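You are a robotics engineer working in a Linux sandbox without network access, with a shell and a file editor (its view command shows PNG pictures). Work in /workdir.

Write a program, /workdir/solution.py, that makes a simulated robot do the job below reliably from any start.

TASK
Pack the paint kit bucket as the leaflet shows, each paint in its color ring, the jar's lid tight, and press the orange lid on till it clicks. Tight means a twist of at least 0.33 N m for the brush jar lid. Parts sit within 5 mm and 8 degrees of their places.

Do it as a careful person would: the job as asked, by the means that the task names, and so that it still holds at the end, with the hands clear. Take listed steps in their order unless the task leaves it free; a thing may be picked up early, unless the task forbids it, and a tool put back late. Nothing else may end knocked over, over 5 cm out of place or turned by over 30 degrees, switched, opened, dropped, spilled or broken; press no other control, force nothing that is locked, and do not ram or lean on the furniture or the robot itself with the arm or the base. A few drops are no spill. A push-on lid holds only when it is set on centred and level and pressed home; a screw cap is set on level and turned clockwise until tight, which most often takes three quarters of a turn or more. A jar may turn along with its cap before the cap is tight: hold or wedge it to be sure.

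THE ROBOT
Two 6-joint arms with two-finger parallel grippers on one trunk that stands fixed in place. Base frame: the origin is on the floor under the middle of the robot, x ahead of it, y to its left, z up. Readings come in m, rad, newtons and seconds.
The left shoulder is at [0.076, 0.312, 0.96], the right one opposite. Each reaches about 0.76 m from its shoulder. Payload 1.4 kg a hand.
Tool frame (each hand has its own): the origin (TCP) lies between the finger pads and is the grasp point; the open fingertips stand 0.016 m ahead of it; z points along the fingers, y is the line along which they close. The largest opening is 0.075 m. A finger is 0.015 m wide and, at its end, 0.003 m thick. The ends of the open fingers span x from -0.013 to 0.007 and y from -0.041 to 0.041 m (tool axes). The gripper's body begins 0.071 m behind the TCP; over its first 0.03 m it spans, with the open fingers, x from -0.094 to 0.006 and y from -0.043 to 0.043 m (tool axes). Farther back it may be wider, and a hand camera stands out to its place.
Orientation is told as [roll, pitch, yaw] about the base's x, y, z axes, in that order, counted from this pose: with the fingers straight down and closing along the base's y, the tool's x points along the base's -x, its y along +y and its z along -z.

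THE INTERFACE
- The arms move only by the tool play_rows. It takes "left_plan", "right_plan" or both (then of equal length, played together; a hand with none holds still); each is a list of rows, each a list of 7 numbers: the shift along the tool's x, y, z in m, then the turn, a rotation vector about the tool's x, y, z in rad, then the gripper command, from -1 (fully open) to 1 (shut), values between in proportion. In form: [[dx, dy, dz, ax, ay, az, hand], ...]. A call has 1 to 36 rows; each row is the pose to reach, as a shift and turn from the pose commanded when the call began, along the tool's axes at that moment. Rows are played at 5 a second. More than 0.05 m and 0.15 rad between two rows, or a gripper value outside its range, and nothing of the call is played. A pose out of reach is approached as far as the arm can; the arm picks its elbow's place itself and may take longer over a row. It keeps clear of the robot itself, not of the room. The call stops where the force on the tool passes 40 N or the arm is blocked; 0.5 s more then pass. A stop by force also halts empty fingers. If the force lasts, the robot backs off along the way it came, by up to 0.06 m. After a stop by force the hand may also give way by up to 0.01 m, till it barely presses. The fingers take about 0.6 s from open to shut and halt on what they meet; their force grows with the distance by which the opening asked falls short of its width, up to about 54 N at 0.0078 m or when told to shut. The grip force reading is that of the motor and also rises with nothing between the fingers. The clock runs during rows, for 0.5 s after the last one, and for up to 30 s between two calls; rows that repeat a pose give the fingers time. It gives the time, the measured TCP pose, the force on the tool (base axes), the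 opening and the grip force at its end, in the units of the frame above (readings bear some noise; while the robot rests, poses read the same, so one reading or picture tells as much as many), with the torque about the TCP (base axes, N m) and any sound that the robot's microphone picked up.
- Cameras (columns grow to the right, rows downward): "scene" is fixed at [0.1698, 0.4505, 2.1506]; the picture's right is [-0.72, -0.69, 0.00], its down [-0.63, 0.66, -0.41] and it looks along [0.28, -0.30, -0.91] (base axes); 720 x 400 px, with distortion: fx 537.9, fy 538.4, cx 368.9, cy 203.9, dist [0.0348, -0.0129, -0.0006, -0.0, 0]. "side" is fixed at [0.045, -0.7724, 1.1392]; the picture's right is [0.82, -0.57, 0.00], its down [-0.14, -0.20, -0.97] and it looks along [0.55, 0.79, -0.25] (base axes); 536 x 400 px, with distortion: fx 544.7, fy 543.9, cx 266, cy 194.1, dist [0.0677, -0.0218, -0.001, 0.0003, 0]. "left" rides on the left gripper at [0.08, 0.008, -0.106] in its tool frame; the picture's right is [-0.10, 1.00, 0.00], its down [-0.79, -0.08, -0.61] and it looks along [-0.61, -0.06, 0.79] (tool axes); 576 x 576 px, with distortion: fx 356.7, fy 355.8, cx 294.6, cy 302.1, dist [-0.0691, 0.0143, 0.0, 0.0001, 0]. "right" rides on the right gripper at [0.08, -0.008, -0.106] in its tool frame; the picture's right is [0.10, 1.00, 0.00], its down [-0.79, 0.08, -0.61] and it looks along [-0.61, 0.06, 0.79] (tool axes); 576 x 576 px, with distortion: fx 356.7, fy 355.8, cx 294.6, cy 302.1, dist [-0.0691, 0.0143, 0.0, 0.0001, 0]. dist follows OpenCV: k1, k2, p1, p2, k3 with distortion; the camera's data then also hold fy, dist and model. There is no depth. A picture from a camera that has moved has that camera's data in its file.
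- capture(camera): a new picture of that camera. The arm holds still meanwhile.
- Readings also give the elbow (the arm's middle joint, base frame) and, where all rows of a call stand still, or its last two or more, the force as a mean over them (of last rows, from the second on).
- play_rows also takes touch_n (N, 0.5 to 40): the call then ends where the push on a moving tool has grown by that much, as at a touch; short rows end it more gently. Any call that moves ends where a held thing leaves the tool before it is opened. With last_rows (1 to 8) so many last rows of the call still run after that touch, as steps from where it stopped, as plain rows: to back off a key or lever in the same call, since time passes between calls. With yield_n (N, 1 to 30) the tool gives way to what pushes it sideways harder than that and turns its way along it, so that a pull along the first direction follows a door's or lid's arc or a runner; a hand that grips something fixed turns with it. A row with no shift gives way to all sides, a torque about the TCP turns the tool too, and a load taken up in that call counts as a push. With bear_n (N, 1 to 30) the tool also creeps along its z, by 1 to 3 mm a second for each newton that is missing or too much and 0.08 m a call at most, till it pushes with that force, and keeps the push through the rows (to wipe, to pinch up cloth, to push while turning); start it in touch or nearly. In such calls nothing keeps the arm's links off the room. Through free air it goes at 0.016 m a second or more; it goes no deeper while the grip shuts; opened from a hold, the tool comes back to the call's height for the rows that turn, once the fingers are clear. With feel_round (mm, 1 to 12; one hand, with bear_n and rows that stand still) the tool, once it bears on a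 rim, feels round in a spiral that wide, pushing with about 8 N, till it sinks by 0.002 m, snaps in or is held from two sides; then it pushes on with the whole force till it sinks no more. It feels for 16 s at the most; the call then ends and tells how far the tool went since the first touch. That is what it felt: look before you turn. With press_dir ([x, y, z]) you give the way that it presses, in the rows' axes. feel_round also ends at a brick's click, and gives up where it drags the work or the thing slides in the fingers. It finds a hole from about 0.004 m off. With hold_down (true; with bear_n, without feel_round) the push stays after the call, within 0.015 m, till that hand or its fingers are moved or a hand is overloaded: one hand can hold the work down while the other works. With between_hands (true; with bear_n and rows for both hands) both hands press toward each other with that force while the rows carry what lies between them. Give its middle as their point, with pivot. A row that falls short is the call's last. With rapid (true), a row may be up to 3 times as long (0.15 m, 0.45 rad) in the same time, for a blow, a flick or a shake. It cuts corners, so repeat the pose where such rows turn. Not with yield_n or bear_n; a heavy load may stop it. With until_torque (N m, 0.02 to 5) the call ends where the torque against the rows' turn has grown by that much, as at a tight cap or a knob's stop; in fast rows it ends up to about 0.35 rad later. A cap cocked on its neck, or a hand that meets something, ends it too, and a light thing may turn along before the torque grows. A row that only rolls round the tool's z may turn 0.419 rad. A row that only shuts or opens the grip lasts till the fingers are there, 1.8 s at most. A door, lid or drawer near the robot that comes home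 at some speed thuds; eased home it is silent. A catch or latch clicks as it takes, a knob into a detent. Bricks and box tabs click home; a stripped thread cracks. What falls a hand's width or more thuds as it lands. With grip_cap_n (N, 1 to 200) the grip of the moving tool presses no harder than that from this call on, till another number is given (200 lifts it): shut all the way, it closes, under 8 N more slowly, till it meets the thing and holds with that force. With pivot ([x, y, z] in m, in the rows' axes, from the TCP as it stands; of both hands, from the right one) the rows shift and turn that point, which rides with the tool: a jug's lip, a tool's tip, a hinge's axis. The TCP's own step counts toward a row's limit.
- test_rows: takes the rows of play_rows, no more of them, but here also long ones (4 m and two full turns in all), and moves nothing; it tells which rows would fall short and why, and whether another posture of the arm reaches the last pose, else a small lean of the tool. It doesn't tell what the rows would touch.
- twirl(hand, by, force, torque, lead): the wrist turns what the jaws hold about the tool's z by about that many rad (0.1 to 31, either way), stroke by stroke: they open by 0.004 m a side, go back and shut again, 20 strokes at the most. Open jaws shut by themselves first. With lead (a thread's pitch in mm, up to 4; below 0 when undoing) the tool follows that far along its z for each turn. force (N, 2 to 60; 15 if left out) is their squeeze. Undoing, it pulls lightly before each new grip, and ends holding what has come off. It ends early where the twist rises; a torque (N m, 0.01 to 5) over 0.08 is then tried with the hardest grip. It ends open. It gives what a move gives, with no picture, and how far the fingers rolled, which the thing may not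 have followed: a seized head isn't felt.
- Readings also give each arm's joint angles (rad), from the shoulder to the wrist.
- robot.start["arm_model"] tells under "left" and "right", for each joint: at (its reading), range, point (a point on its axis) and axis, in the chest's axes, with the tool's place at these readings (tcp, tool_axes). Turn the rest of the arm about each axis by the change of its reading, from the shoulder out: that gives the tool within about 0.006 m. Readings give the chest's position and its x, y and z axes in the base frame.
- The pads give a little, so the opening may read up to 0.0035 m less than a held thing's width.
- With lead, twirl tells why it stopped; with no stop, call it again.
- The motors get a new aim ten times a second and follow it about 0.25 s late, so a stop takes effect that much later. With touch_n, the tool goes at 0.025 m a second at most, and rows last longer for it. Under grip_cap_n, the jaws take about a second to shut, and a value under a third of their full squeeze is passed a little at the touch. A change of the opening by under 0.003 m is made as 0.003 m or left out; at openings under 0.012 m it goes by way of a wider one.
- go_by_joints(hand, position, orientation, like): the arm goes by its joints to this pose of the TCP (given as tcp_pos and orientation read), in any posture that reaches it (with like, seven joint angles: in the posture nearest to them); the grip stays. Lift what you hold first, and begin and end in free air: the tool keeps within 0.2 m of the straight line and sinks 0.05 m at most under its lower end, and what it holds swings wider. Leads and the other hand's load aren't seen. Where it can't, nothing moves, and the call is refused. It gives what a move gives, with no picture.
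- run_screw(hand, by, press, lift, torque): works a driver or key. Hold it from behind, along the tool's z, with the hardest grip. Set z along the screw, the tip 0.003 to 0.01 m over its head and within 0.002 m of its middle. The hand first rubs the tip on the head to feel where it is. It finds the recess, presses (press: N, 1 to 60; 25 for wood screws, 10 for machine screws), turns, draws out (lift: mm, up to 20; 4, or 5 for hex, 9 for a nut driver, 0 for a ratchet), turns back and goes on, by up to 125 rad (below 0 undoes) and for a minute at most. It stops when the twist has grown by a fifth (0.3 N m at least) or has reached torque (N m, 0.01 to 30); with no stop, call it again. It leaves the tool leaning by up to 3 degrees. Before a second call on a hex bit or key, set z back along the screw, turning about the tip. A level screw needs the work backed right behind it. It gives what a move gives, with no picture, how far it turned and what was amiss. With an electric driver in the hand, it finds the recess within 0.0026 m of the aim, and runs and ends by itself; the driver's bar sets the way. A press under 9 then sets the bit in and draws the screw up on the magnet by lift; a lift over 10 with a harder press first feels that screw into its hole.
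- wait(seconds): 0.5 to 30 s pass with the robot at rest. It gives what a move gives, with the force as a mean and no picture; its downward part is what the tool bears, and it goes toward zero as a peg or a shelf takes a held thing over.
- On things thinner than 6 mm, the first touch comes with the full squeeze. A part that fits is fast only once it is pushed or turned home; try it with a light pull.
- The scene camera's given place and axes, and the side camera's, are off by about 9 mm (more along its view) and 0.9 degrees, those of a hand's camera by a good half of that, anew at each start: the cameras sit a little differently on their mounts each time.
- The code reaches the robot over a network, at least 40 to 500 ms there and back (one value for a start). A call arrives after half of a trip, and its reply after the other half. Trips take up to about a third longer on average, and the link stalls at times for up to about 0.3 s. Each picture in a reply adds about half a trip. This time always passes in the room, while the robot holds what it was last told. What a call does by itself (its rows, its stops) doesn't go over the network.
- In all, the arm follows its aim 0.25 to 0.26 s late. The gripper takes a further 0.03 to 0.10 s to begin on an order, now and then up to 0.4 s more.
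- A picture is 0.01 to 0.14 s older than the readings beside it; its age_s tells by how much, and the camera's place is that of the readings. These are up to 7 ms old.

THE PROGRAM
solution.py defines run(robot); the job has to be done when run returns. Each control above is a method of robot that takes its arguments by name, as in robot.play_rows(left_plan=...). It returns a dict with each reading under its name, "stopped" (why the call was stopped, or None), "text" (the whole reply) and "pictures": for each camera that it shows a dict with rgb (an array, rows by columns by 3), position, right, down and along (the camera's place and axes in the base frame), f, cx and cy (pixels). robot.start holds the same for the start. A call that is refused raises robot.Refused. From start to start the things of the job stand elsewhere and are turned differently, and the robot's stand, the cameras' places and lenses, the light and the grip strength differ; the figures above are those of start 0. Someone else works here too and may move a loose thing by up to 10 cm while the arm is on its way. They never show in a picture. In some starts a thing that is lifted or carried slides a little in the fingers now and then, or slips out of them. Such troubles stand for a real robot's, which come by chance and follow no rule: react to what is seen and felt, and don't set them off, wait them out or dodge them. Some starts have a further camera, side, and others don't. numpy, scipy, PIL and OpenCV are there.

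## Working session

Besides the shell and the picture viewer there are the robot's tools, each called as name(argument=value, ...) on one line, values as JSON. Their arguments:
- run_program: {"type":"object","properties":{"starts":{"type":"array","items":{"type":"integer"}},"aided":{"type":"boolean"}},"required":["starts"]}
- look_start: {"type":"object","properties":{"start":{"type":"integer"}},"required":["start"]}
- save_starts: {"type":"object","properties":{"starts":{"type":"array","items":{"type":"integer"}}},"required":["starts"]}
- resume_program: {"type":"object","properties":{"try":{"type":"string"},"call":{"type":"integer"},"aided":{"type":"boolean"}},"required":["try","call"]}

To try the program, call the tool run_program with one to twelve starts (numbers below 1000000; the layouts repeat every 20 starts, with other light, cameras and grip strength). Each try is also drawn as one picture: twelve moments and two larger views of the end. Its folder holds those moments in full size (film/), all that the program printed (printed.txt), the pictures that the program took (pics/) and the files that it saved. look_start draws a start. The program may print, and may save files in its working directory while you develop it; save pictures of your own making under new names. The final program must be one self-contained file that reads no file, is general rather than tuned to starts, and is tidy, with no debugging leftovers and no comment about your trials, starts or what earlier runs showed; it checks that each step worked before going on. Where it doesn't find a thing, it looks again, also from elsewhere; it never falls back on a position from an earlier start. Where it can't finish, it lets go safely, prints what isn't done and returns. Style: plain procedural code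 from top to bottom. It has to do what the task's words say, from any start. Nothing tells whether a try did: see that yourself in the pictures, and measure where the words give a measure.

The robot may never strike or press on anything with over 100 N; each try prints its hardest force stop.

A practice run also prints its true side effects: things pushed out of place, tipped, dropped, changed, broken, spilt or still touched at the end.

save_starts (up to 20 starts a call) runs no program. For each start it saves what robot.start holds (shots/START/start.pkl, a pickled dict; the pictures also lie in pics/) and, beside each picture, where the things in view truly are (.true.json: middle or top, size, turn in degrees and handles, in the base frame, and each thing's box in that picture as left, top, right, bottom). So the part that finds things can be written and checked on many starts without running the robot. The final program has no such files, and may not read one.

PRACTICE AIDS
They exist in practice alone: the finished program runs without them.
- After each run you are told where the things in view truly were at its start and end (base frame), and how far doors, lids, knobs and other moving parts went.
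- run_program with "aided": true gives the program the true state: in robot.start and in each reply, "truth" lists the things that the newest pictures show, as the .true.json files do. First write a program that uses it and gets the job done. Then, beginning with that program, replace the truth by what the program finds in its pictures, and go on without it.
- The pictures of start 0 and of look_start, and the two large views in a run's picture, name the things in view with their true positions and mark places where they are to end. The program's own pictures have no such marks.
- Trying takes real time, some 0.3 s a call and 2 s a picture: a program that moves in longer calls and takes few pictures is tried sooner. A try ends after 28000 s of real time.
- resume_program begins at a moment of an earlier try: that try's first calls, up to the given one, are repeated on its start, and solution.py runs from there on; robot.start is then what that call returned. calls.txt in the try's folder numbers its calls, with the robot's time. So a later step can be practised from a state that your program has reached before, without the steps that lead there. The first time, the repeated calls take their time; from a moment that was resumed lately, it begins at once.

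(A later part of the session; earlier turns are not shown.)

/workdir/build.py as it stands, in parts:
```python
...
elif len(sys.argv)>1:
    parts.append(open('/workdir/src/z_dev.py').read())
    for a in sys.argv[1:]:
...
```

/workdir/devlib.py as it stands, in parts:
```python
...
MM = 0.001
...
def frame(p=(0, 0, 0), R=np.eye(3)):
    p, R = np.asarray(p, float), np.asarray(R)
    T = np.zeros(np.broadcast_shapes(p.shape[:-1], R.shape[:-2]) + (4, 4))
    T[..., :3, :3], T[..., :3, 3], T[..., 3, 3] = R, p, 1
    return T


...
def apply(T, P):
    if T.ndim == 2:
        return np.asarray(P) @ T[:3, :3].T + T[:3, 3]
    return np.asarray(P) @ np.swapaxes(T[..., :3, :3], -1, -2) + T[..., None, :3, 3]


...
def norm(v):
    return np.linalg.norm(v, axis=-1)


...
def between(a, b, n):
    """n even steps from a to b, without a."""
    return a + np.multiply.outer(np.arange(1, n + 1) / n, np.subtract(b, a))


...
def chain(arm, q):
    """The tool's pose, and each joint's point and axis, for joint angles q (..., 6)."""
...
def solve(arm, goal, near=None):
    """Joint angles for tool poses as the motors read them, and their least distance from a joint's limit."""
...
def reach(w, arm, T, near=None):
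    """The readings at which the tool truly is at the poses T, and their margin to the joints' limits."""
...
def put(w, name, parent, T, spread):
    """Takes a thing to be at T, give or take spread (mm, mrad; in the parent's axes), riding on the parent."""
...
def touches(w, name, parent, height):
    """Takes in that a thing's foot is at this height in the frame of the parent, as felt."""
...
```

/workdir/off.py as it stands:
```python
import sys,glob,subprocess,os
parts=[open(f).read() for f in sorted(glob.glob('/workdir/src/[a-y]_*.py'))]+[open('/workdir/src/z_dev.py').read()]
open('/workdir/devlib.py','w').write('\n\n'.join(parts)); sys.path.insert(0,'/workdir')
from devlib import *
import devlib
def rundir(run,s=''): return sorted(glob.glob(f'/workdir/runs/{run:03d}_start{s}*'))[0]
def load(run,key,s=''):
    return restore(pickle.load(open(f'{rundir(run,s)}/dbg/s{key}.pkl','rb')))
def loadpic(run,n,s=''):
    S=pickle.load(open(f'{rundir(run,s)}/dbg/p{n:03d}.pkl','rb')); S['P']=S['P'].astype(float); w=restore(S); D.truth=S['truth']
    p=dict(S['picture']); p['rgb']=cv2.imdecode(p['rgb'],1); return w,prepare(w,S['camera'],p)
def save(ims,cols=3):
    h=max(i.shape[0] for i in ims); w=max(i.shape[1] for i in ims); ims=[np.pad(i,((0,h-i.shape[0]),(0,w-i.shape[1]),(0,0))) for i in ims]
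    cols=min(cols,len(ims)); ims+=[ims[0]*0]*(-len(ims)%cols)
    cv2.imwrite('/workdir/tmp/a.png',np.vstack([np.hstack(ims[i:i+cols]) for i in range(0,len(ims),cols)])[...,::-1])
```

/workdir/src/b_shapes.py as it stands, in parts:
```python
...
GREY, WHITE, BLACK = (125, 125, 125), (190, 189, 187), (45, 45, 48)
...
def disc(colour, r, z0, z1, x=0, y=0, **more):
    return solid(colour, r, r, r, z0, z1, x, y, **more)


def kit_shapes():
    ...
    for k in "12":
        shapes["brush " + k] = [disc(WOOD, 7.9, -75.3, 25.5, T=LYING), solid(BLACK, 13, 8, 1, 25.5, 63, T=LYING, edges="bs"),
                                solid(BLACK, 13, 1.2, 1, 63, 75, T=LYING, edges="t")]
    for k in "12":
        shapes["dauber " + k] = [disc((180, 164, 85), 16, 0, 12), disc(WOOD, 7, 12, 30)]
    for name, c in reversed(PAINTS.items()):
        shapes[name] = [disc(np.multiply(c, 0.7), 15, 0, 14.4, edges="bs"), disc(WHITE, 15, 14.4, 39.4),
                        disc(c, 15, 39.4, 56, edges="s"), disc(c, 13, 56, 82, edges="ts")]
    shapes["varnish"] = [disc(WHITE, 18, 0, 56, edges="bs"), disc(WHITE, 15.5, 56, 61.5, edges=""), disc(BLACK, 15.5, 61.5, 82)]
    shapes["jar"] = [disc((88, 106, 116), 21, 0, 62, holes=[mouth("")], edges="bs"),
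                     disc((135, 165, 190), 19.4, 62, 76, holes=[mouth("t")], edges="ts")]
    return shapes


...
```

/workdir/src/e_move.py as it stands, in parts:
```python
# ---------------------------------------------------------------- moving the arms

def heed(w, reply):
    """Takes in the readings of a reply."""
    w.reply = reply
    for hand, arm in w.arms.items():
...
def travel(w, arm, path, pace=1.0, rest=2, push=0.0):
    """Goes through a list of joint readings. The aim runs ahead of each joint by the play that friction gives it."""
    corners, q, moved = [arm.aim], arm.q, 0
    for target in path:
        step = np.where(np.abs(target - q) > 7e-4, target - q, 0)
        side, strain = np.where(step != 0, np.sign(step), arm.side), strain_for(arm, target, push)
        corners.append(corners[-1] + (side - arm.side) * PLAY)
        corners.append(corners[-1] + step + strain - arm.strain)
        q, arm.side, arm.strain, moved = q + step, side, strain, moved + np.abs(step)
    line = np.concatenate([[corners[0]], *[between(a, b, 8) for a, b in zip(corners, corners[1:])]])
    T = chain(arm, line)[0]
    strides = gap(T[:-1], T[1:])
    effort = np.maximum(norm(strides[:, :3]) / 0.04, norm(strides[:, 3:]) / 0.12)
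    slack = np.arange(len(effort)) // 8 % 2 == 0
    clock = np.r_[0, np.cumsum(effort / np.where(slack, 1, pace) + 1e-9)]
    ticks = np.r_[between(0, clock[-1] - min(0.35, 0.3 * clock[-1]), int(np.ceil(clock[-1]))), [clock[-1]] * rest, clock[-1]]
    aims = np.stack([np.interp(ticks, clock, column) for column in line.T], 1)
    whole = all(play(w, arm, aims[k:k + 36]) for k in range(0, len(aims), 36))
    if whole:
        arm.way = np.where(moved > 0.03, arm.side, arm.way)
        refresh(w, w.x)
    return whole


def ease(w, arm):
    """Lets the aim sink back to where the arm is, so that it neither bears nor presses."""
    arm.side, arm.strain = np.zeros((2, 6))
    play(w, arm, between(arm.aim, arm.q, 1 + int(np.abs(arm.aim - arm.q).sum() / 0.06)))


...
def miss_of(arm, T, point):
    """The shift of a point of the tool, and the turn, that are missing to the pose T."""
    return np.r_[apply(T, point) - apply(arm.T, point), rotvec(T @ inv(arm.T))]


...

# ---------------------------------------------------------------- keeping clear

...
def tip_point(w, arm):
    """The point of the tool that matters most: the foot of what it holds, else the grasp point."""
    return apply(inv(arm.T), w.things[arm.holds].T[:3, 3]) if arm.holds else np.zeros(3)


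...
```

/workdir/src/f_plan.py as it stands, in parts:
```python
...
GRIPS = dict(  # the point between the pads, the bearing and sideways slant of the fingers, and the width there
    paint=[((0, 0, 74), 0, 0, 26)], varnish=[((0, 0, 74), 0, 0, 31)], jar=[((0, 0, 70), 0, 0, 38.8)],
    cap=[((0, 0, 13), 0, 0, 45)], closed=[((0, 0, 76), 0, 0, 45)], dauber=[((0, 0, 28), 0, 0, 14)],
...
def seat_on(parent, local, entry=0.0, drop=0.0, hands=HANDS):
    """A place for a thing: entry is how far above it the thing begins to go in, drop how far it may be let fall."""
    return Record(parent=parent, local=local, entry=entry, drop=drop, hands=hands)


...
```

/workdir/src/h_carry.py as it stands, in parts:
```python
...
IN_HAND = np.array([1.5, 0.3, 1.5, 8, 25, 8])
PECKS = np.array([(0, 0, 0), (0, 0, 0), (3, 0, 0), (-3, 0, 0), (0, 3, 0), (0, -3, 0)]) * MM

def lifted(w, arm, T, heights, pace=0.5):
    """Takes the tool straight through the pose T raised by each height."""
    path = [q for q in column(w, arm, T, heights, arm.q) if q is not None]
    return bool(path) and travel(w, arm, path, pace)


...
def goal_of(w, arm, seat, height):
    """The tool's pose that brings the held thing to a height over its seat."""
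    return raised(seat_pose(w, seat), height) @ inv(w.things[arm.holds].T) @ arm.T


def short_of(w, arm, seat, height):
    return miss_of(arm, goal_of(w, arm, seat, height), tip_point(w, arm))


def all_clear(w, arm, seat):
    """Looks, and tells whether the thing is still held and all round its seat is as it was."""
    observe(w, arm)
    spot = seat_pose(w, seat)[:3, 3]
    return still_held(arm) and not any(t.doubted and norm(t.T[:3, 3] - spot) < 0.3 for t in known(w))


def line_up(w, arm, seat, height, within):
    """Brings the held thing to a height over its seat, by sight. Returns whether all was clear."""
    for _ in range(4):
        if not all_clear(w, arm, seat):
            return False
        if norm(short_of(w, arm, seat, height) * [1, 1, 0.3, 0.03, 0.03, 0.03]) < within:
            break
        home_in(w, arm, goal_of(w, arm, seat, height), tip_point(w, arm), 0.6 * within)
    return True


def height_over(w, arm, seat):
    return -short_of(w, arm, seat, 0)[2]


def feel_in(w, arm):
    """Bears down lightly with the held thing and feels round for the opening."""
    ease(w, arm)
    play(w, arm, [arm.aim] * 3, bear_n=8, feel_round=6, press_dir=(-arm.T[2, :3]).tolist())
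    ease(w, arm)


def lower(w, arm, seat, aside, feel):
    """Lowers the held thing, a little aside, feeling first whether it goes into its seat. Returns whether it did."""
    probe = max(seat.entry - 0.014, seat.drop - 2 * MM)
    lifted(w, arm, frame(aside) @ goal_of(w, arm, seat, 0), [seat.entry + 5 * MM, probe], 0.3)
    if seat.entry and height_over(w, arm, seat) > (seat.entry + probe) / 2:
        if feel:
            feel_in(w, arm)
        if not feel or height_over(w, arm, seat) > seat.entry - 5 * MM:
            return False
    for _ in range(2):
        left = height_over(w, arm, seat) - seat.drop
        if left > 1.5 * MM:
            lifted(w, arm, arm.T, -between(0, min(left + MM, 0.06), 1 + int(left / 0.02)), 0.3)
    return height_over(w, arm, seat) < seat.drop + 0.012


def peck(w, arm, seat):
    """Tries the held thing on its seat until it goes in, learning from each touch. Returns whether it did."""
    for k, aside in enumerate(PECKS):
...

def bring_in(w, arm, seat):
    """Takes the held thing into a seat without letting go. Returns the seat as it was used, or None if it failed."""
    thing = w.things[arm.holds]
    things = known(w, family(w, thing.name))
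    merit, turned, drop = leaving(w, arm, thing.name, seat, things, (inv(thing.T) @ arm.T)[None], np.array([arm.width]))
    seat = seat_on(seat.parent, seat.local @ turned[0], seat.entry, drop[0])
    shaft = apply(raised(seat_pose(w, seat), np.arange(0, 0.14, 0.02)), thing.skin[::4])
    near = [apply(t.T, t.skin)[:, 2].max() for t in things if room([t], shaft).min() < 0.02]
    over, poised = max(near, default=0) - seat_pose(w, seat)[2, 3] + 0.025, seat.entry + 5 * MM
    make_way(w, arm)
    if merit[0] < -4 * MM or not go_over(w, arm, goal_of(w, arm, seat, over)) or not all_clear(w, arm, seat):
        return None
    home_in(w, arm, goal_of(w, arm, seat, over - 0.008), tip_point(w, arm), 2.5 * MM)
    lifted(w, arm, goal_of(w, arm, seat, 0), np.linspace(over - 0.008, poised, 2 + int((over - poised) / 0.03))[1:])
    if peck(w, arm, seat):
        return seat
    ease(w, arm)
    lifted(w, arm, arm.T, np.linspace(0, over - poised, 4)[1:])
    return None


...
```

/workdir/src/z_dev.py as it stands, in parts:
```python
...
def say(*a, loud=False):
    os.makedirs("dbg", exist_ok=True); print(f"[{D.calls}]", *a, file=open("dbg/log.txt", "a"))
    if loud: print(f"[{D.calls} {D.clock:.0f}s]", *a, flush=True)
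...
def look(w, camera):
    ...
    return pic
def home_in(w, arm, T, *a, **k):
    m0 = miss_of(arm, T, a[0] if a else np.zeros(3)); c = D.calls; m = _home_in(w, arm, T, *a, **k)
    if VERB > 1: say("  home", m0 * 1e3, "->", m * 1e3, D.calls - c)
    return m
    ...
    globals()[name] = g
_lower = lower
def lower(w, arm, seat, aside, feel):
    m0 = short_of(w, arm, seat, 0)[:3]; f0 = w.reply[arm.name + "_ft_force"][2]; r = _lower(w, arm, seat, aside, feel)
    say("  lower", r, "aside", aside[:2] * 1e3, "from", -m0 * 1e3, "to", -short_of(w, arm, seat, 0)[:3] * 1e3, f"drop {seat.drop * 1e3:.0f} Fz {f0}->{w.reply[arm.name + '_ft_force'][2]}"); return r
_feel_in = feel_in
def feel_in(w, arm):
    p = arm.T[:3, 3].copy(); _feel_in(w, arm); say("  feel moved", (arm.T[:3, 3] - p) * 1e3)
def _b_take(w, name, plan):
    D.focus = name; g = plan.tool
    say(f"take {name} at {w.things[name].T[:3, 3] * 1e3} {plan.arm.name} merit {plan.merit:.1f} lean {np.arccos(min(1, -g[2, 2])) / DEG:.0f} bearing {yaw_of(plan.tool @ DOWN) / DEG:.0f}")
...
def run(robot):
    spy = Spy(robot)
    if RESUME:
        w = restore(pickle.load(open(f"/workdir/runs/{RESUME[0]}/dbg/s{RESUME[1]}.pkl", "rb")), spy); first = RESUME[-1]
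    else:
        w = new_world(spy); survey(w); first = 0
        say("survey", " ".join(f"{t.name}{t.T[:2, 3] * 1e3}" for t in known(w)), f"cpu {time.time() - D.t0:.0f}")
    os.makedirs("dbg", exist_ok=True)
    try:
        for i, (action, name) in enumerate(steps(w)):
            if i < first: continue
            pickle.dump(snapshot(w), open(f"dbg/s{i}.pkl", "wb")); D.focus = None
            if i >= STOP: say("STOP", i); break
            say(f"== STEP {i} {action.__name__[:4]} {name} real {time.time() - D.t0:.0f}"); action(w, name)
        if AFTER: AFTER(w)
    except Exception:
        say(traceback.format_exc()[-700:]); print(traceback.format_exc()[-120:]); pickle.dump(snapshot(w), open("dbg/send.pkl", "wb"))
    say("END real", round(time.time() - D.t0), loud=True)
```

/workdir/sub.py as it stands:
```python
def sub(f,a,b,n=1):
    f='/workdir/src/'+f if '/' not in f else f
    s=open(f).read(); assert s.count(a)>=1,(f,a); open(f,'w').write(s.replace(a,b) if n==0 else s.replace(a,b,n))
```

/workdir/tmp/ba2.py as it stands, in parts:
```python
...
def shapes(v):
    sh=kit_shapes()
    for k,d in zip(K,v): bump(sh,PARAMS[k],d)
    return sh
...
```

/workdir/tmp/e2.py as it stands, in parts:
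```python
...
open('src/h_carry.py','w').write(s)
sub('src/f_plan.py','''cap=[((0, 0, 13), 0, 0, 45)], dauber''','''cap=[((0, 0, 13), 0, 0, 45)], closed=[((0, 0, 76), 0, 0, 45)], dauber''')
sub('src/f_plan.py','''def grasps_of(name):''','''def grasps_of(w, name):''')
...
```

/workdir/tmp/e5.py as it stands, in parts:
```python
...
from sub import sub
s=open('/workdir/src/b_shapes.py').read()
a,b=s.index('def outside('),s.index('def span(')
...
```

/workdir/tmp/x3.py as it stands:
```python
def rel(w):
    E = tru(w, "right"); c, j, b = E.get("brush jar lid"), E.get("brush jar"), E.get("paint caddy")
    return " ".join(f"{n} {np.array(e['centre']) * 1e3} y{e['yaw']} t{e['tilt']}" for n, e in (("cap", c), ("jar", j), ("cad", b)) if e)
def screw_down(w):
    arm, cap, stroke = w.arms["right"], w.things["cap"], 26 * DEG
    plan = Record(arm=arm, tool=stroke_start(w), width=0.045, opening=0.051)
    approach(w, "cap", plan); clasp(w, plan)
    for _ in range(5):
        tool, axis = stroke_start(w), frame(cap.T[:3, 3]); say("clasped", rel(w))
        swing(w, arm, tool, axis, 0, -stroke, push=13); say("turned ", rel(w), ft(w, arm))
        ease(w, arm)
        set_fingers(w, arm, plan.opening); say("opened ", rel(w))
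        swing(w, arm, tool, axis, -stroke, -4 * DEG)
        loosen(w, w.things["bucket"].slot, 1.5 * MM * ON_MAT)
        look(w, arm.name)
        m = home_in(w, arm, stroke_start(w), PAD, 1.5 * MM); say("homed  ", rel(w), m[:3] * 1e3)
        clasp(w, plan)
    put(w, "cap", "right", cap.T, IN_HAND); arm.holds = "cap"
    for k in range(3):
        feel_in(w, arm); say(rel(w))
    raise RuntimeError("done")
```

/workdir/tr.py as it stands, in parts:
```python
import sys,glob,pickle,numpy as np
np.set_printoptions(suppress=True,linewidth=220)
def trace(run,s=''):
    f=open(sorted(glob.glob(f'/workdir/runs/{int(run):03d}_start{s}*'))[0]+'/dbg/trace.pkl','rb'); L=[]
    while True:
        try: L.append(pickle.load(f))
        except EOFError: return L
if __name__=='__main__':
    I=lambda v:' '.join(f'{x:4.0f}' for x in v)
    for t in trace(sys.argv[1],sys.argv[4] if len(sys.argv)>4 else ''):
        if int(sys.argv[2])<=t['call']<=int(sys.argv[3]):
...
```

```bash
cd /workdir; cat > tmp/e1.py <<'E'
import sys; sys.path.insert(0,'/workdir')
from sub import sub
import re
s=open('/workdir/src/e_move.py').read()
a=s.index('def home_in'); b=s.index('# ---------------------------------------------------------------- keeping clear')
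s=s[:a]+'''def home_in(w, arm, T, point=np.zeros(3), within=MM, tries=3):
    """Brings the tool to a nearby pose by the readings, caring most for one of its points. Returns the miss there.

    The joints stick on short moves, so the tool comes down on the pose with a run-up in each joint but the stiffest.
    """
    for _ in range(tries):
        miss = miss_of(arm, T, point)
        if norm(miss * [1, 1, 0.25, 0.04, 0.04, 0.04]) < within:
            break
        tool, points, axes = chain(arm, arm.q)
        J = np.c_[np.cross(axes, apply(tool, point) - points), 0.08 * axes] * np.abs(RUN_UPS[:1].T)
        steer = np.linalg.solve(J @ J.T + 0.008 ** 2 * np.eye(6), J * [1, 1, 1, 0.08, 0.08, 0.08])
        target, sinking = arm.q + steer @ miss, -0.012 * steer[:, 2]
        if norm(miss * [1, 1, 0.7, 0.3, 0.3, 0.3]) > 0.009:
            target, margin = (a[0] for a in reach(w, arm, T, arm.q))
            if margin < -0.5:
                break
        runs = np.where(np.abs(sinking) > 0.015, sinking, 0.015 * RUN_UPS)
        run = runs[(norm((runs - sinking) @ J[:, :3]) + 0.5 * MM * (np.sign(runs) != arm.side).sum(1)).argmin()]
        target = target - np.abs(RUN_UPS[0]) * (np.sign(run) - arm.way) * w.x[arm.joint_slot[12:]]
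        travel(w, arm, [target - run, target], 0.15)
    return miss_of(arm, T, point)


'''+s[b:]
s=s.replace('''# ---------------------------------------------------------------- moving the arms
''','''# ---------------------------------------------------------------- moving the arms

RUN_UPS = np.array(np.meshgrid([1, -1], [0], *[[1, -1]] * 4)).reshape(6, -1).T

''').replace('moved > 0.03','moved > 0.02')
open('/workdir/src/e_move.py','w').write(s)
sub('b_shapes.py','''    shapes["varnish"] = [disc(WHITE, 18, 0, 56, edges="bs"), disc(WHITE, 15.5, 56, 61.5, edges=""), disc(BLACK, 15.5, 61.5, 82)]
''','''    shapes["varnish"] = [disc(WHITE, 18, 0, 12, edges="bs"), disc(BLACK, 18, 12, 15.2, edges="tb"),
                         disc(WHITE, 18, 15.2, 39, edges="s"), disc(BLACK, 18, 39, 43.3, edges="tb"),
                         disc(WHITE, 18, 43.3, 59, edges="s"), disc(WHITE, 16, 59, 61.5, edges=""), disc(BLACK, 16, 61.5, 82)]
''')
sub('f_plan.py','varnish=[((0, 0, 74), 0, 0, 31)]','varnish=[((0, 0, 74), 0, 0, 32)]')
s=open('/workdir/src/h_carry.py').read()
a=s.index('def line_up'); b=s.index('def bring_in')
s=s[:a]+'''def line_up(w, arm, seat, height, within):
    """Brings the held thing to a height over its seat, by sight. Returns whether all was clear."""
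    for _ in range(4):
        if not all_clear(w, arm, seat):
            return False
        if norm(short_of(w, arm, seat, height) * [1, 1, 0.2, 0.03, 0.03, 0.03]) < within:
            break
        home_in(w, arm, goal_of(w, arm, seat, height), tip_point(w, arm), 0.8 * within)
    return True


def height_over(w, arm, seat):
    return -short_of(w, arm, seat, 0)[2]


def lower(w, arm, seat):
    """Lowers the held thing straight down, feeling first whether it goes into its seat. Returns whether it did."""
    probe = max(seat.entry - 0.014, seat.drop - 3 * MM)
    lifted(w, arm, arm.T, [probe - height_over(w, arm, seat)], 0.15)
    if seat.entry:
        look(w, arm.name)
        if height_over(w, arm, seat) > seat.entry - min(0.007, 0.55 * seat.entry):
            return False
    for _ in range(2):
        left = height_over(w, arm, seat) - seat.drop
        if left > 2 * MM:
            lifted(w, arm, arm.T, -between(0, min(left + MM, 0.06), 1 + int(left / 0.02)), 0.3)
    return height_over(w, arm, seat) < seat.drop + 0.012


def peck(w, arm, seat):
    """Tries the held thing on its seat, then round it, learning from each touch. Returns whether it went in."""
    for aside in PECKS:
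        aim = seat_on(seat.parent, frame(aside) @ seat.local)
        if not line_up(w, arm, aim, seat.entry + POISED, 1.2 * MM if seat.entry else 3.5 * MM):
            break
        if lower(w, arm, seat):
            return True
        ease(w, arm)
        if abs(height_over(w, arm, seat) - seat.entry) < 5 * MM:
            touches(w, arm.holds, seat.parent, seat.local[2, 3] + seat.entry)
        lifted(w, arm, arm.T, [seat.entry + POISED - height_over(w, arm, seat)])
    return False


'''+s[b:]
s=s.replace('''PECKS = np.array([(0, 0, 0), (0, 0, 0), (3, 0, 0), (-3, 0, 0), (0, 3, 0), (0, -3, 0)]) * MM''',
'''POISED = 7 * MM
PECKS = np.array([(0, 0, 0), (0, 0, 0), (-2.5, 0, 0), (0, 2.5, 0), (2.5, 0, 0), (0, -2.5, 0),
                  (-3, 3, 0), (3, 3, 0), (3, -3, 0), (-3, -3, 0)]) * MM''').replace('0.025, seat.entry + 5 * MM','0.025, seat.entry + POISED')
open('/workdir/src/h_carry.py','w').write(s)
s=open('/workdir/src/z_dev.py').read()
a=s.index('_lower = lower'); b=s.index('def _b_take')
s=s[:a]+'''_lower = lower
def lower(w, arm, seat):
    m0 = short_of(w, arm, seat, 0)[:3]; f0 = w.reply[arm.name + "_ft_force"][2]; r = _lower(w, arm, seat)
    say("  lower", r, "from", -m0 * 1e3, "to", -short_of(w, arm, seat, 0)[:3] * 1e3, f"drop {seat.drop * 1e3:.0f} Fz {f0}->{w.reply[arm.name + '_ft_force'][2]}"); return r
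'''+s[b:]
open('/workdir/src/z_dev.py','w').write(s)
s=open('/workdir/tmp/x3.py').read()
s=s[:s.index('    put(w, "cap", "right"')]+'    raise RuntimeError("done")\n'
open('/workdir/tmp/x3.py','w').write(s)
E
python tmp/e1.py; python - <<'E'
from tr import *
T=trace(28); t=[t for t in T if 'snap' in t['reply']['text']][0]; print(t['reply'])
E
python build.py dev VERB=2 STOP=17 "RESUME=('015_start0',16)" tmp/xh.py tmp/x3.py
```

```text
Traceback (most recent call last):
  File "<stdin>", line 2, in <module>
  File "/workdir/tr.py", line 4, in trace
    f=open(sorted(glob.glob(f'/workdir/runs/{int(run):03d}_start{s}*'))[0]+'/dbg/trace.pkl','rb'); L=[]
FileNotFoundError: [Errno 2] No such file or directory: '/workdir/runs/028_start0/dbg/trace.pkl'
```

resume_program(try="015_start0", call=353, aided=true)

```text
start 0: the program ran to its end; ended at 904 s after 160 calls; force stops 0; side effects: kit jar is still touched; kit caddy is still touched; picture: runs/033_start0/film.png
truly, at the start (base frame, m): paint caddy middle [0.505, -0.29, 0.791], turned -90.0 degrees; travel paint middle [0.455, 0.253, 0.79], turned -16.0 degrees; travel paint middle [0.525, 0.385, 0.79], turned 95.0 degrees; travel paint middle [0.455, 0.385, 0.79], turned -90.0 degrees; travel paint middle [0.525, 0.253, 0.79], turned 169.0 degrees; travel paint middle [0.455, 0.187, 0.79], turned 21.0 degrees; travel paint middle [0.455, 0.319, 0.79], turned -53.0 degrees; varnish bottle middle [0.525, 0.319, 0.79], turned -10.0 degrees; brush jar middle [0.525, 0.187, 0.787], turned -90.0 degrees; brush tray middle [0.68, -0.295, 0.766], turned -90.0 degrees; short foam brush middle [0.445, -0.01, 0.757], turned -90.0 degrees; sponge dauber middle [0.45, -0.14, 0.764], turned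 -90.0 degrees; short foam brush middle [0.5, -0.01, 0.757], turned -90.0 degrees; sponge dauber middle [0.515, -0.14, 0.764], turned -90.0 degrees; brush jar lid middle [0.455, 0.13, 0.757], turned -90.0 degrees; paint kit lid middle [0.665, 0.285, 0.768], turned -90.0 degrees
truly, at the end (base frame, m): paint caddy middle [0.406, -0.115, 0.796], turned -140.0 degrees; travel paint middle [0.455, 0.253, 0.79], turned -16.0 degrees; travel paint middle [0.525, 0.385, 0.79], turned 95.0 degrees; travel paint middle [0.455, 0.385, 0.79], turned -90.0 degrees; travel paint middle [0.525, 0.253, 0.79], turned 169.0 degrees; travel paint middle [0.455, 0.187, 0.79], turned 21.0 degrees; travel paint middle [0.455, 0.319, 0.79], turned -53.0 degrees; varnish bottle middle [0.525, 0.319, 0.79], turned -10.0 degrees; brush jar middle [0.337, -0.132, 0.79], turned 158.0 degrees; brush tray middle [0.68, -0.295, 0.766], turned -90.0 degrees; short foam brush middle [0.574, -0.252, 0.757], turned -89.0 degrees; sponge dauber middle [0.412, -0.395, 0.764], turned -90.0 degrees; short foam brush middle [0.452, -0.43, 0.757], turned -178.0 degrees; sponge dauber middle [0.458, -0.395, 0.764], turned -40.0 degrees; brush jar lid middle [0.313, -0.144, 0.802], turned 127.0 degrees; paint kit lid middle [0.665, 0.285, 0.768], turned -90.0 degrees
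         ~~~~~~~~~~^^^
  File "solution.py", line 1888, in screw_down
    raise RuntimeError("done")
RuntimeError: done

[513 904s] END real 310
```

```bash
cd /workdir; ./lg 33 | cut -c1-190
```

```text
[353] == STEP 16 pack cap real 1
[353] take cap at [564.9 -426.8 -0.1] right merit 4.9 lean 10 bearing 90
[357] look 94 r all 0.75 | cap 0.74/65 err [-5.2 -4.9 1.9] tilt 0.0/0
[358] home [-0.3 -3.3 -9.7 -8.9 -4.8 -11.2] -> [0.6 1.9 4.3 0.7 2.6 1.4] 1
[360] look 95 r all 0.69 | cap 0.59/69 err [-5.3 -5. 1.9] tilt 0.0/0
[363] home [2.1 -1.4 -2.1 5.4 -6.6 1.8] -> [3.2 -0.3 1.5 4.5 -13.6 1. ] 3
[364] look 96 r all 0.68 | cap 0.58/69 err [-5.3 -5. 1.8] tilt 0.0/0
[367] home [3.7 -0.3 1.2 4.9 -13.2 0.1] -> [0.7 -0.1 1.7 -4.4 -4.2 -1.2] 3
[368] look 97 r all 0.72 | cap 0.62/69 err [-5.3 -5. 1.8] tilt 0.0/0
[369] shut 43.9
[369] take -> True
[369] set cap w 43.9 on jar [415.1 -90.8 73.9]
[373] look 98 r all 0.73 low:jar0.3/66 | cap 0.64/45 err [0.7 0.2 1.8] rel tilt 5.0/7
[375] ! play_rows {} right hand out of reach, approached as far as the arm can: row 4 (row 4: joint 4 at its end (1 is at the shoulder); short by 0.005 m and 0.017 rad)
[376] ! play_rows {} right hand out of reach, approached as far as the arm can: row 2 (row 2: joint 4 at its end (1 is at the shoulder); short by 0.005 m and 0.017 rad)
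[376] home [-4.2 -4. -6.9 -30.6 81.8 21.1] -> [-9. -8.2 2.1 -6.4 52.8 -56.5] 3
[378] look 99 r all 0.78 | cap 0.76/25 err [2.6 1.4 -1.5] rel tilt 6.6/4
[381] home [14.2 14. -7.5 64.4 -76.2 -83.8] -> [1.4 1.1 1.9 -4.7 6. -4.7] 3
[382] look 100 r all 0.75 | cap 0.62/47 err [2.6 2.1 -0.9] rel tilt 1.1/2
[385] home [1.4 0.4 0.9 7.4 5.4 3.2] -> [1.3 0.7 0.7 -3.3 -1.6 3.6] 3
[386] look 101 r all 0.76 | cap 0.58/48 err [1.9 1.9 -0.5] rel tilt 0.4/2
[388] look 102 r all 0.72 | cap 0.58/48 err [2.6 1.9 -1.5] rel tilt 0.8/2
[388] lower False from [-1.1 -0.4 16.5] to [-2.2 -1.3 7.5] drop 0 Fz 0.7->9.8
[391] look 103 r all 0.78 | cap 0.76/38 err [2. 1. -2.8] rel tilt 2.2/1
[394] home [8.3 5.6 1.8 20.8 -21.2 -19.1] -> [0.8 0.6 1. -5.7 4.6 -3.4] 3
[395] look 104 r all 0.77 | cap 0.60/48 err [0.4 0.4 -2. ] rel tilt 0.6/2
[397] look 105 r all 0.74 | cap 0.58/48 err [0.8 0.9 -2.5] rel tilt 0.9/2
[397] lower False from [-0.5 -1. 17. ] to [-2. -1.5 6.5] drop 0 Fz 0.9->8.3
[400] look 106 r all 0.78 | cap 0.85/20 err [1.9 1.8 -2.2] rel tilt 3.4/2
[403] home [11.9 12.9 -3.8 40.6 -35.3 -41.9] -> [0.9 0.9 0.5 -5.5 6.2 -2.1] 3
[404] look 107 r all 0.77 | cap 0.58/48 err [1.2 1.5 -2.4] rel tilt 1.1/2
[405] home [1.3 0.7 0.3 -7.2 13.2 -3.7] -> [-0.1 -0.2 -1.7 -10.8 16.5 0.5] 1
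[406] look 108 r all 0.78 | cap 0.60/48 err [1.6 2.3 -2.3] rel tilt 1.4/2
[408] look 109 r all 0.77 | cap 0.54/48 err [2. 0.8 -2.3] rel tilt 1.7/2
[408] lower False from [-2.1 1. 18.7] to [-2.6 -0.5 6.7] drop 0 Fz 1.9->7.4
[411] look 110 r all 0.73 | cap 0.80/20 err [6. 2.1 -8.5] rel tilt 3.0/1
[414] home [11. 14.4 2.3 -11.7 -63.3 -41.2] -> [-3.4 -0.7 -0.4 -15.8 18.9 -0.9] 3
[415] look 111 r all 0.70 | cap 0.58/48 err [3.7 0.8 -4.5] rel tilt 4.3/4
[418] home [1.3 0.8 -3.6 1.1 45.8 -0.8] -> [0.5 -0.1 2.2 -2.5 -3. 4.1] 3
[419] look 112 r all 0.76 | cap 0.62/48 err [3.4 0.5 -3.8] rel tilt 2.0/1
[421] look 113 r all 0.76 | cap 0.60/48 err [3.2 -0.1 -4.3] rel tilt 2.2/2
[421] lower False from [-0. 2.4 15.2] to [-1.3 1.8 4.7] drop 0 Fz 1.2->6.1
[424] look 114 r all 0.60 low:caddy0.3/119 | cap 0.94/17 err [-0.2 1.9 2.4] rel tilt 5.2/4
[427] home [22.9 12.4 -8.4 -2.4 -32. 10.5] -> [-0.9 -0.8 -0. -16.2 19.6 -1.1] 3
[428] look 115 r all 0.59 low:jar0.2/32 | cap 0.67/48 err [1.8 1.2 4. ] rel tilt 4.1/4
[431] home [-2.5 -1.3 -1. -13.5 21. -15.7] -> [-0.7 -1.2 -1.7 -1.5 7.3 -1.8] 3
[432] look 116 r all 0.67 | cap 0.62/48 err [3. 0.6 4.8] rel tilt 4.6/4
[435] home [-1.3 -0.7 -1.9 2. 17.2 -9.7] -> [-0.5 -0.7 1.1 -4.9 12.7 0.3] 3
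[436] look 117 r all 0.72 low:jar0.1/17 | cap 0.65/48 err [3.4 0.5 3.9] rel tilt 4.3/4
[438] look 118 r all 0.74 | cap 0.58/48 err [2.3 0.4 3.1] rel tilt 4.4/4
[440] lower True from [2.9 -0.3 16. ] to [-3.2 -3.1 1.9] drop 0 Fz 0.3->9.7
[442] ! play_rows {} right hand out of reach, approached as far as the arm can: row 1 (row 1: the arm can't take that pose from this posture; short by 0.0 m and 0.052 rad)
[444] look 119 r all 0.72 low:cap0.0/68 | cap 0.04/68 err [12.8 9.3 -1.1] rel tilt 3.8/52
[444] set_down -> False
[448] look 120 r all 0.68 low:cap0.2/62 | cap 0.24/62 err [12.3 8.7 -1. ] rel tilt 2.7/52
[449] shut 0.0
[452] clasped cap [364. -120. 832.] y144.0 t52 jar [376. -113. 795.] y-115.0 t0 cad [422. -52. 795.] y-99.0 t0
[454] turned cap [367. -120. 832.] y143.0 t52 jar [379. -112. 795.] y-122.0 t0 cad [428. -54. 795.] y-101.0 t0 F[-1.4 1.9 5.6] Mz 0.36 b29 o51.5
[457] opened cap [364. -121. 830.] y131.0 t57 jar [378. -114. 795.] y-128.0 t0 cad [427. -55. 795.] y-102.0 t0
[459] look 121 r all 0.55 low:cap0.0/69 | cap 0.04/69 err [14.4 8.8 1. ] rel tilt 2.8/57
[462] home [0.6 1.2 -7. -16.2 6.3 26. ] -> [-0.7 -0.7 4. -5.8 12.1 -1.6] 3
[463] homed cap [363. -121. 827.] y131.0 t66 jar [380. -114. 795.] y-126.0 t1 cad [426. -55. 796.] y-102.0 t1 [-0.7 -0.7 4. ]
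[464] shut 37.3
[465] clasped cap [359. -128. 838.] y151.0 t64 jar [376. -117. 796.] y-109.0 t3 cad [418. -57. 795.] y-97.0 t0
[467] turned cap [357. -121. 823.] y123.0 t75 jar [378. -114. 795.] y-134.0 t2 cad [432. -64. 797.] y-109.0 t4 F[3.2 2.6 8.7] Mz 0.24 b26 o37.0
[470] opened cap [358. -120. 827.] y129.0 t67 jar [376. -117. 795.] y-134.0 t1 cad [432. -66. 795.] y-111.0 t0
[472] look 122 r all 0.29 low:caddy0.1/252,cap0.2/55,jar0.1/61 | cap 0.22/55 err [18.7 5.7 4. ] rel tilt 2.8/65
[475] home [-3.8 -3.8 -6.7 -28.6 10.3 -83.4] -> [-0.3 1.4 1.4 7.6 0.4 -2.5] 3
[476] homed cap [358. -124. 824.] y137.0 t72 jar [376. -115. 796.] y-135.0 t4 cad [431. -66. 795.] y-111.0 t1 [-0.3 1.4 1.4]
[477] shut 37.3
[478] clasped cap [362. -127. 834.] y161.0 t69 jar [376. -115. 797.] y-131.0 t7 cad [431. -67. 795.] y-110.0 t0
[480] turned cap [348. -128. 815.] y134.0 t84 jar [371. -116. 794.] y-155.0 t7 cad [427. -73. 799.] y-115.0 t8 F[1.7 3. 9.6] Mz 0.40 b17 o37.3
[483] opened cap [344. -137. 822.] y135.0 t76 jar [363. -125. 798.] y-162.0 t13 cad [421. -84. 795.] y-116.0 t0
[485] look 123 r all 0.29 low:caddy0.1/281,cap0.3/34,jar0.0/25 | cap 0.32/34 err [10.7 8.5 12.5] rel tilt 2.0/75
[486] home [-29.8 -20.2 -12.7 -11.8 7.5 -20.7] -> [-0.7 0.6 -4.3 4.1 -7.6 -0.9] 1
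[487] homed cap [337. -138. 814.] y134.0 t80 jar [358. -125. 794.] y-162.0 t9 cad [416. -84. 797.] y-116.0 t6 [-0.7 0.6 -4.3]
[488] shut 42.6
[489] clasped cap [340. -140. 814.] y140.0 t79 jar [360. -126. 796.] y-161.0 t10 cad [418. -85. 796.] y-116.0 t3
[491] turned cap [330. -135. 805.] y115.0 t81 jar [355. -129. 793.] y-179.0 t9 cad [421. -106. 798.] y-132.0 t8 F[0.5 2.4 7.6] Mz 0.47 b13 o42.6
[494] opened cap [322. -137. 811.] y118.0 t77 jar [346. -133. 797.] y178.0 t12 cad [414. -113. 796.] y-135.0 t3
[496] look 124 r all 0.16 low:bucket0.0/30,caddy0.0/102,cap0.0/23 | cap 0.04/23 err [11.3 5.7 7. ] rel tilt 3.3/77
[498] home [0.6 4.9 -4.2 2.7 2.3 81.4] -> [0.2 -0.1 0.2 6.5 2.6 1.1] 2
[499] homed cap [322. -145. 806.] y140.0 t81 jar [342. -128. 795.] y-179.0 t7 cad [411. -106. 796.] y-133.0 t3 [0.2 -0.1 0.2]
[500] shut 38.0
[501] clasped cap [323. -148. 806.] y138.0 t83 jar [343. -131. 795.] y-179.0 t7 cad [411. -106. 796.] y-132.0 t3
[503] turned cap [317. -145. 801.] y129.0 t87 jar [342. -132. 791.] y158.0 t6 cad [411. -115. 797.] y-139.0 t8 F[1.3 1.3 8.3] Mz 0.30 b12 o38.0
[506] opened cap [321. -147. 813.] y130.0 t81 jar [345. -134. 799.] y157.0 t14 cad [414. -118. 795.] y-140.0 t0
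[508] look 125 r all 0.06 low:bucket0.0/29,caddy0.1/112,cap0.0/24,jar0.0/47 | cap 0.00/24 err [14.3 7.7 11.1] rel tilt 3.3/84
[511] home [1.3 4.2 -3.7 -4.3 7.7 68.9] -> [5.4 2.7 -2.5 12.9 -21.2 4.9] 3
[512] homed cap [313. -146. 802.] y130.0 t85 jar [338. -133. 791.] y156.0 t6 cad [407. -118. 796.] y-140.0 t8 [5.4 2.7 -2.5]
[513] shut 37.6
[513] Traceback (most recent call last):
 File "solution.py", line 1844, in run
 say(f"== STEP {i} {action.__name__[:4]} {name} real {time.time() - D.t0:.0f}"); action(w, name)
 ~~~~~~^^^^^^^^^
 File "solution.py", line 1719, in pack
 close_jar(w)
 ~~~~~~~~~^^^
 File "solution.py", line 1614, in close_jar
 tight = screw_down(w) and tighten(w)
 ~~~~~~~~~~^^^
 File "solution.py", line 1888, in screw_down
 raise RuntimeError("done")
RuntimeError: done

[513] END real 310
```

```bash
cd /workdir; python tr.py 33 370 412 | cut -c1-170; python - <<'E'
from off import *
w=load(33,16); print(w.arms['right'].limits.T*1e3)
E
```

```text
370 r 10 dq    3 -256 -268  390    1    6 |lag    6  -16   18  -14   11    4 |dT    1    1  187 |F    5   -1    1 |q -0.11 0.85 0.76 1.30 1.72 -1.65
371 r 16 dq  692 -131  254   59 -139 1496 |lag    6  -25    0   14   -9   27 |dT -153  332  -17 |F    5    3    2 |q 0.58 0.72 1.01 1.36 1.58 -0.15
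372 r  5 dq    0   57  -43   18   -2   38 |lag    6   21  -25   19   -7   10 |dT    2    3  -11 |F   -4   -3   -2 |q 0.58 0.78 0.97 1.38 1.58 -0.11
374 r 11 dq  -14   87 -106   54  -17  -26 |lag   -7   21    3   48   -6    6 |dT    6    2  -10 |F   -2   -1    0 |q 0.57 0.86 0.86 1.43 1.57 -0.14
375 r 10 dq   10    1  -20    5    9  -16 |lag  -16   24   15   96  -14   19 |dT    3    2    3 |F   -1   -2   -1 |q 0.58 0.87 0.84 1.44 1.58 -0.15
376 r 10 dq   17   -0   15    1   23  -21 |lag  -34   28    9   38  -42   44 |dT   -3    1   -2 |F    3    2   -0 |q 0.60 0.86 0.86 1.44 1.60 -0.18
377 r  7 dq  -14  -20  275 -110   -6   14 |lag  -13   60  -42  -86  -33   29 |dT  -33  -24  -49 |F    4    3    1 |q 0.58 0.84 1.13 1.33 1.59 -0.16
379 r 12 dq   -6  -40   -8  -89  -21   68 |lag  -16   36  -10 -102  -38   32 |dT   18   16    8 |F    4    2    0 |q 0.58 0.80 1.13 1.24 1.57 -0.09
380 r  9 dq   -5   12   52  -25   -5    6 |lag  -15  100  -37  -89  -39   30 |dT   -7   -6  -14 |F   -0   -0    1 |q 0.57 0.82 1.18 1.21 1.57 -0.09
381 r  8 dq    2    4    5  -12   -1   -6 |lag  -15   96  -38  -91  -39   35 |dT    1    0   -3 |F    1    0    1 |q 0.57 0.82 1.18 1.20 1.57 -0.09
383 r  8 dq   -7    1   11   -9  -10   -4 |lag  -12   95  -54  -81  -38   31 |dT   -0   -2   -3 |F    1    1    0 |q 0.57 0.82 1.19 1.19 1.56 -0.10
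384 r  9 dq    2   -1  -33   18    1  -12 |lag  -13   95  -39  -87  -38   37 |dT    5    2    7 |F    0    0    1 |q 0.57 0.82 1.16 1.21 1.56 -0.11
385 r  8 dq   -2   -1   20   -7   -3    8 |lag  -11   96  -44  -87  -33   36 |dT   -3   -2   -4 |F    0    1    1 |q 0.57 0.82 1.18 1.20 1.55 -0.10
387 r  7 dq   -1    4   31  -37   -0    1 |lag   -9  113  -31 -113  -33   35 |dT   -0   -1   -9 |F    3    2   10 |q 0.57 0.82 1.21 1.17 1.55 -0.10
389 r  6 dq    6  -37   20   44   11  -11 |lag   -6   37  -20  -44  -11   11 |dT   -9   -8   12 |F    3    3   -2 |q 0.57 0.79 1.23 1.21 1.56 -0.11
390 r  4 dq   -1   -4   25    0    3   -3 |lag   -5   68  -26  -62  -13   14 |dT   -5   -4   -3 |F    3    3    1 |q 0.57 0.78 1.26 1.21 1.57 -0.11
392 r  9 dq    1   -1  -25   22    4    3 |lag   -2   78  -34  -91  -15   15 |dT    2    0    6 |F    2    0    0 |q 0.57 0.78 1.23 1.23 1.57 -0.11
393 r  9 dq   -5    2   -8  -28  -13   14 |lag    0   86  -36  -92  -15   11 |dT    5    6   -2 |F    2    1    1 |q 0.57 0.78 1.23 1.20 1.56 -0.10
394 r  8 dq    1   -1   18  -17   -1   -7 |lag    0   87  -41  -88  -14   15 |dT   -1   -0   -4 |F    2    0    1 |q 0.57 0.78 1.24 1.19 1.56 -0.10
396 r  7 dq    1    1   40  -47    1   -1 |lag   -1  108  -38 -106  -15   16 |dT   -1   -0  -10 |F    3    3    8 |q 0.57 0.78 1.28 1.14 1.56 -0.10
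398 r  5 dq    4  -44   22   44   13  -14 |lag   -4   44  -22  -44  -13   14 |dT   -9   -7   14 |F    4    2   -2 |q 0.57 0.74 1.30 1.18 1.57 -0.12
399 r  4 dq    0   -6   23   21    8   -2 |lag   -4   78  -23  -87  -20   16 |dT   -8   -7    0 |F    5    2    3 |q 0.57 0.73 1.33 1.21 1.58 -0.12
401 r  9 dq   -8    8  -37  -23  -23   29 |lag  -12   88  -21 -100  -34   34 |dT   10   11    2 |F    0    1    2 |q 0.56 0.74 1.29 1.18 1.56 -0.09
402 r  8 dq    1    2   33  -37    3    9 |lag  -13   87  -33  -94  -39   34 |dT   -1   -1   -9 |F    2   -0    1 |q 0.57 0.74 1.32 1.15 1.56 -0.08
403 r  9 dq   -2   -1  -11    8   -6   -3 |lag  -13   88  -36  -94  -39   38 |dT    1    1    2 |F    0    1    1 |q 0.56 0.74 1.31 1.15 1.55 -0.09
405 r  8 dq   -1   -0   -9    5   -2    3 |lag  -12   88  -29 -100  -38   38 |dT    1    1    2 |F    2    1    2 |q 0.56 0.74 1.30 1.16 1.55 -0.08
407 r  7 dq   -3    5   41  -53   -1    0 |lag  -10  108  -24 -117  -37   38 |dT    0   -1  -12 |F    2    3    7 |q 0.56 0.75 1.34 1.11 1.55 -0.08
409 r  6 dq    4  -46   15   62   14  -15 |lag   -4   46  -15  -62  -14   15 |dT  -10   -9   17 |F    4    2   -0 |q 0.56 0.70 1.36 1.17 1.57 -0.10
410 r  4 dq    1   -3   31    8    6   -1 |lag   -5   81  -18 -100  -19   16 |dT   -8   -6   -3 |F    3    2    4 |q 0.56 0.70 1.39 1.17 1.57 -0.10
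412 r 11 dq   28    5  -50   -7   34   63 |lag    0   94  -24 -101  -11   17 |dT    9   14    7 |F   -0    1    1 |q 0.59 0.70 1.34 1.17 1.60 -0.03
[[-2583.1 -1535.9   420.  -1535.9    34.9 -2059.5]
 [ 3019.4  2059.5  3054.3  1535.9  3106.7  2059.5]]
```

```bash
cd /workdir; python m.py 33 101 102 103 114 118 119 crop=100,60,500,460 k=1.2
```

```text
(no output)
```

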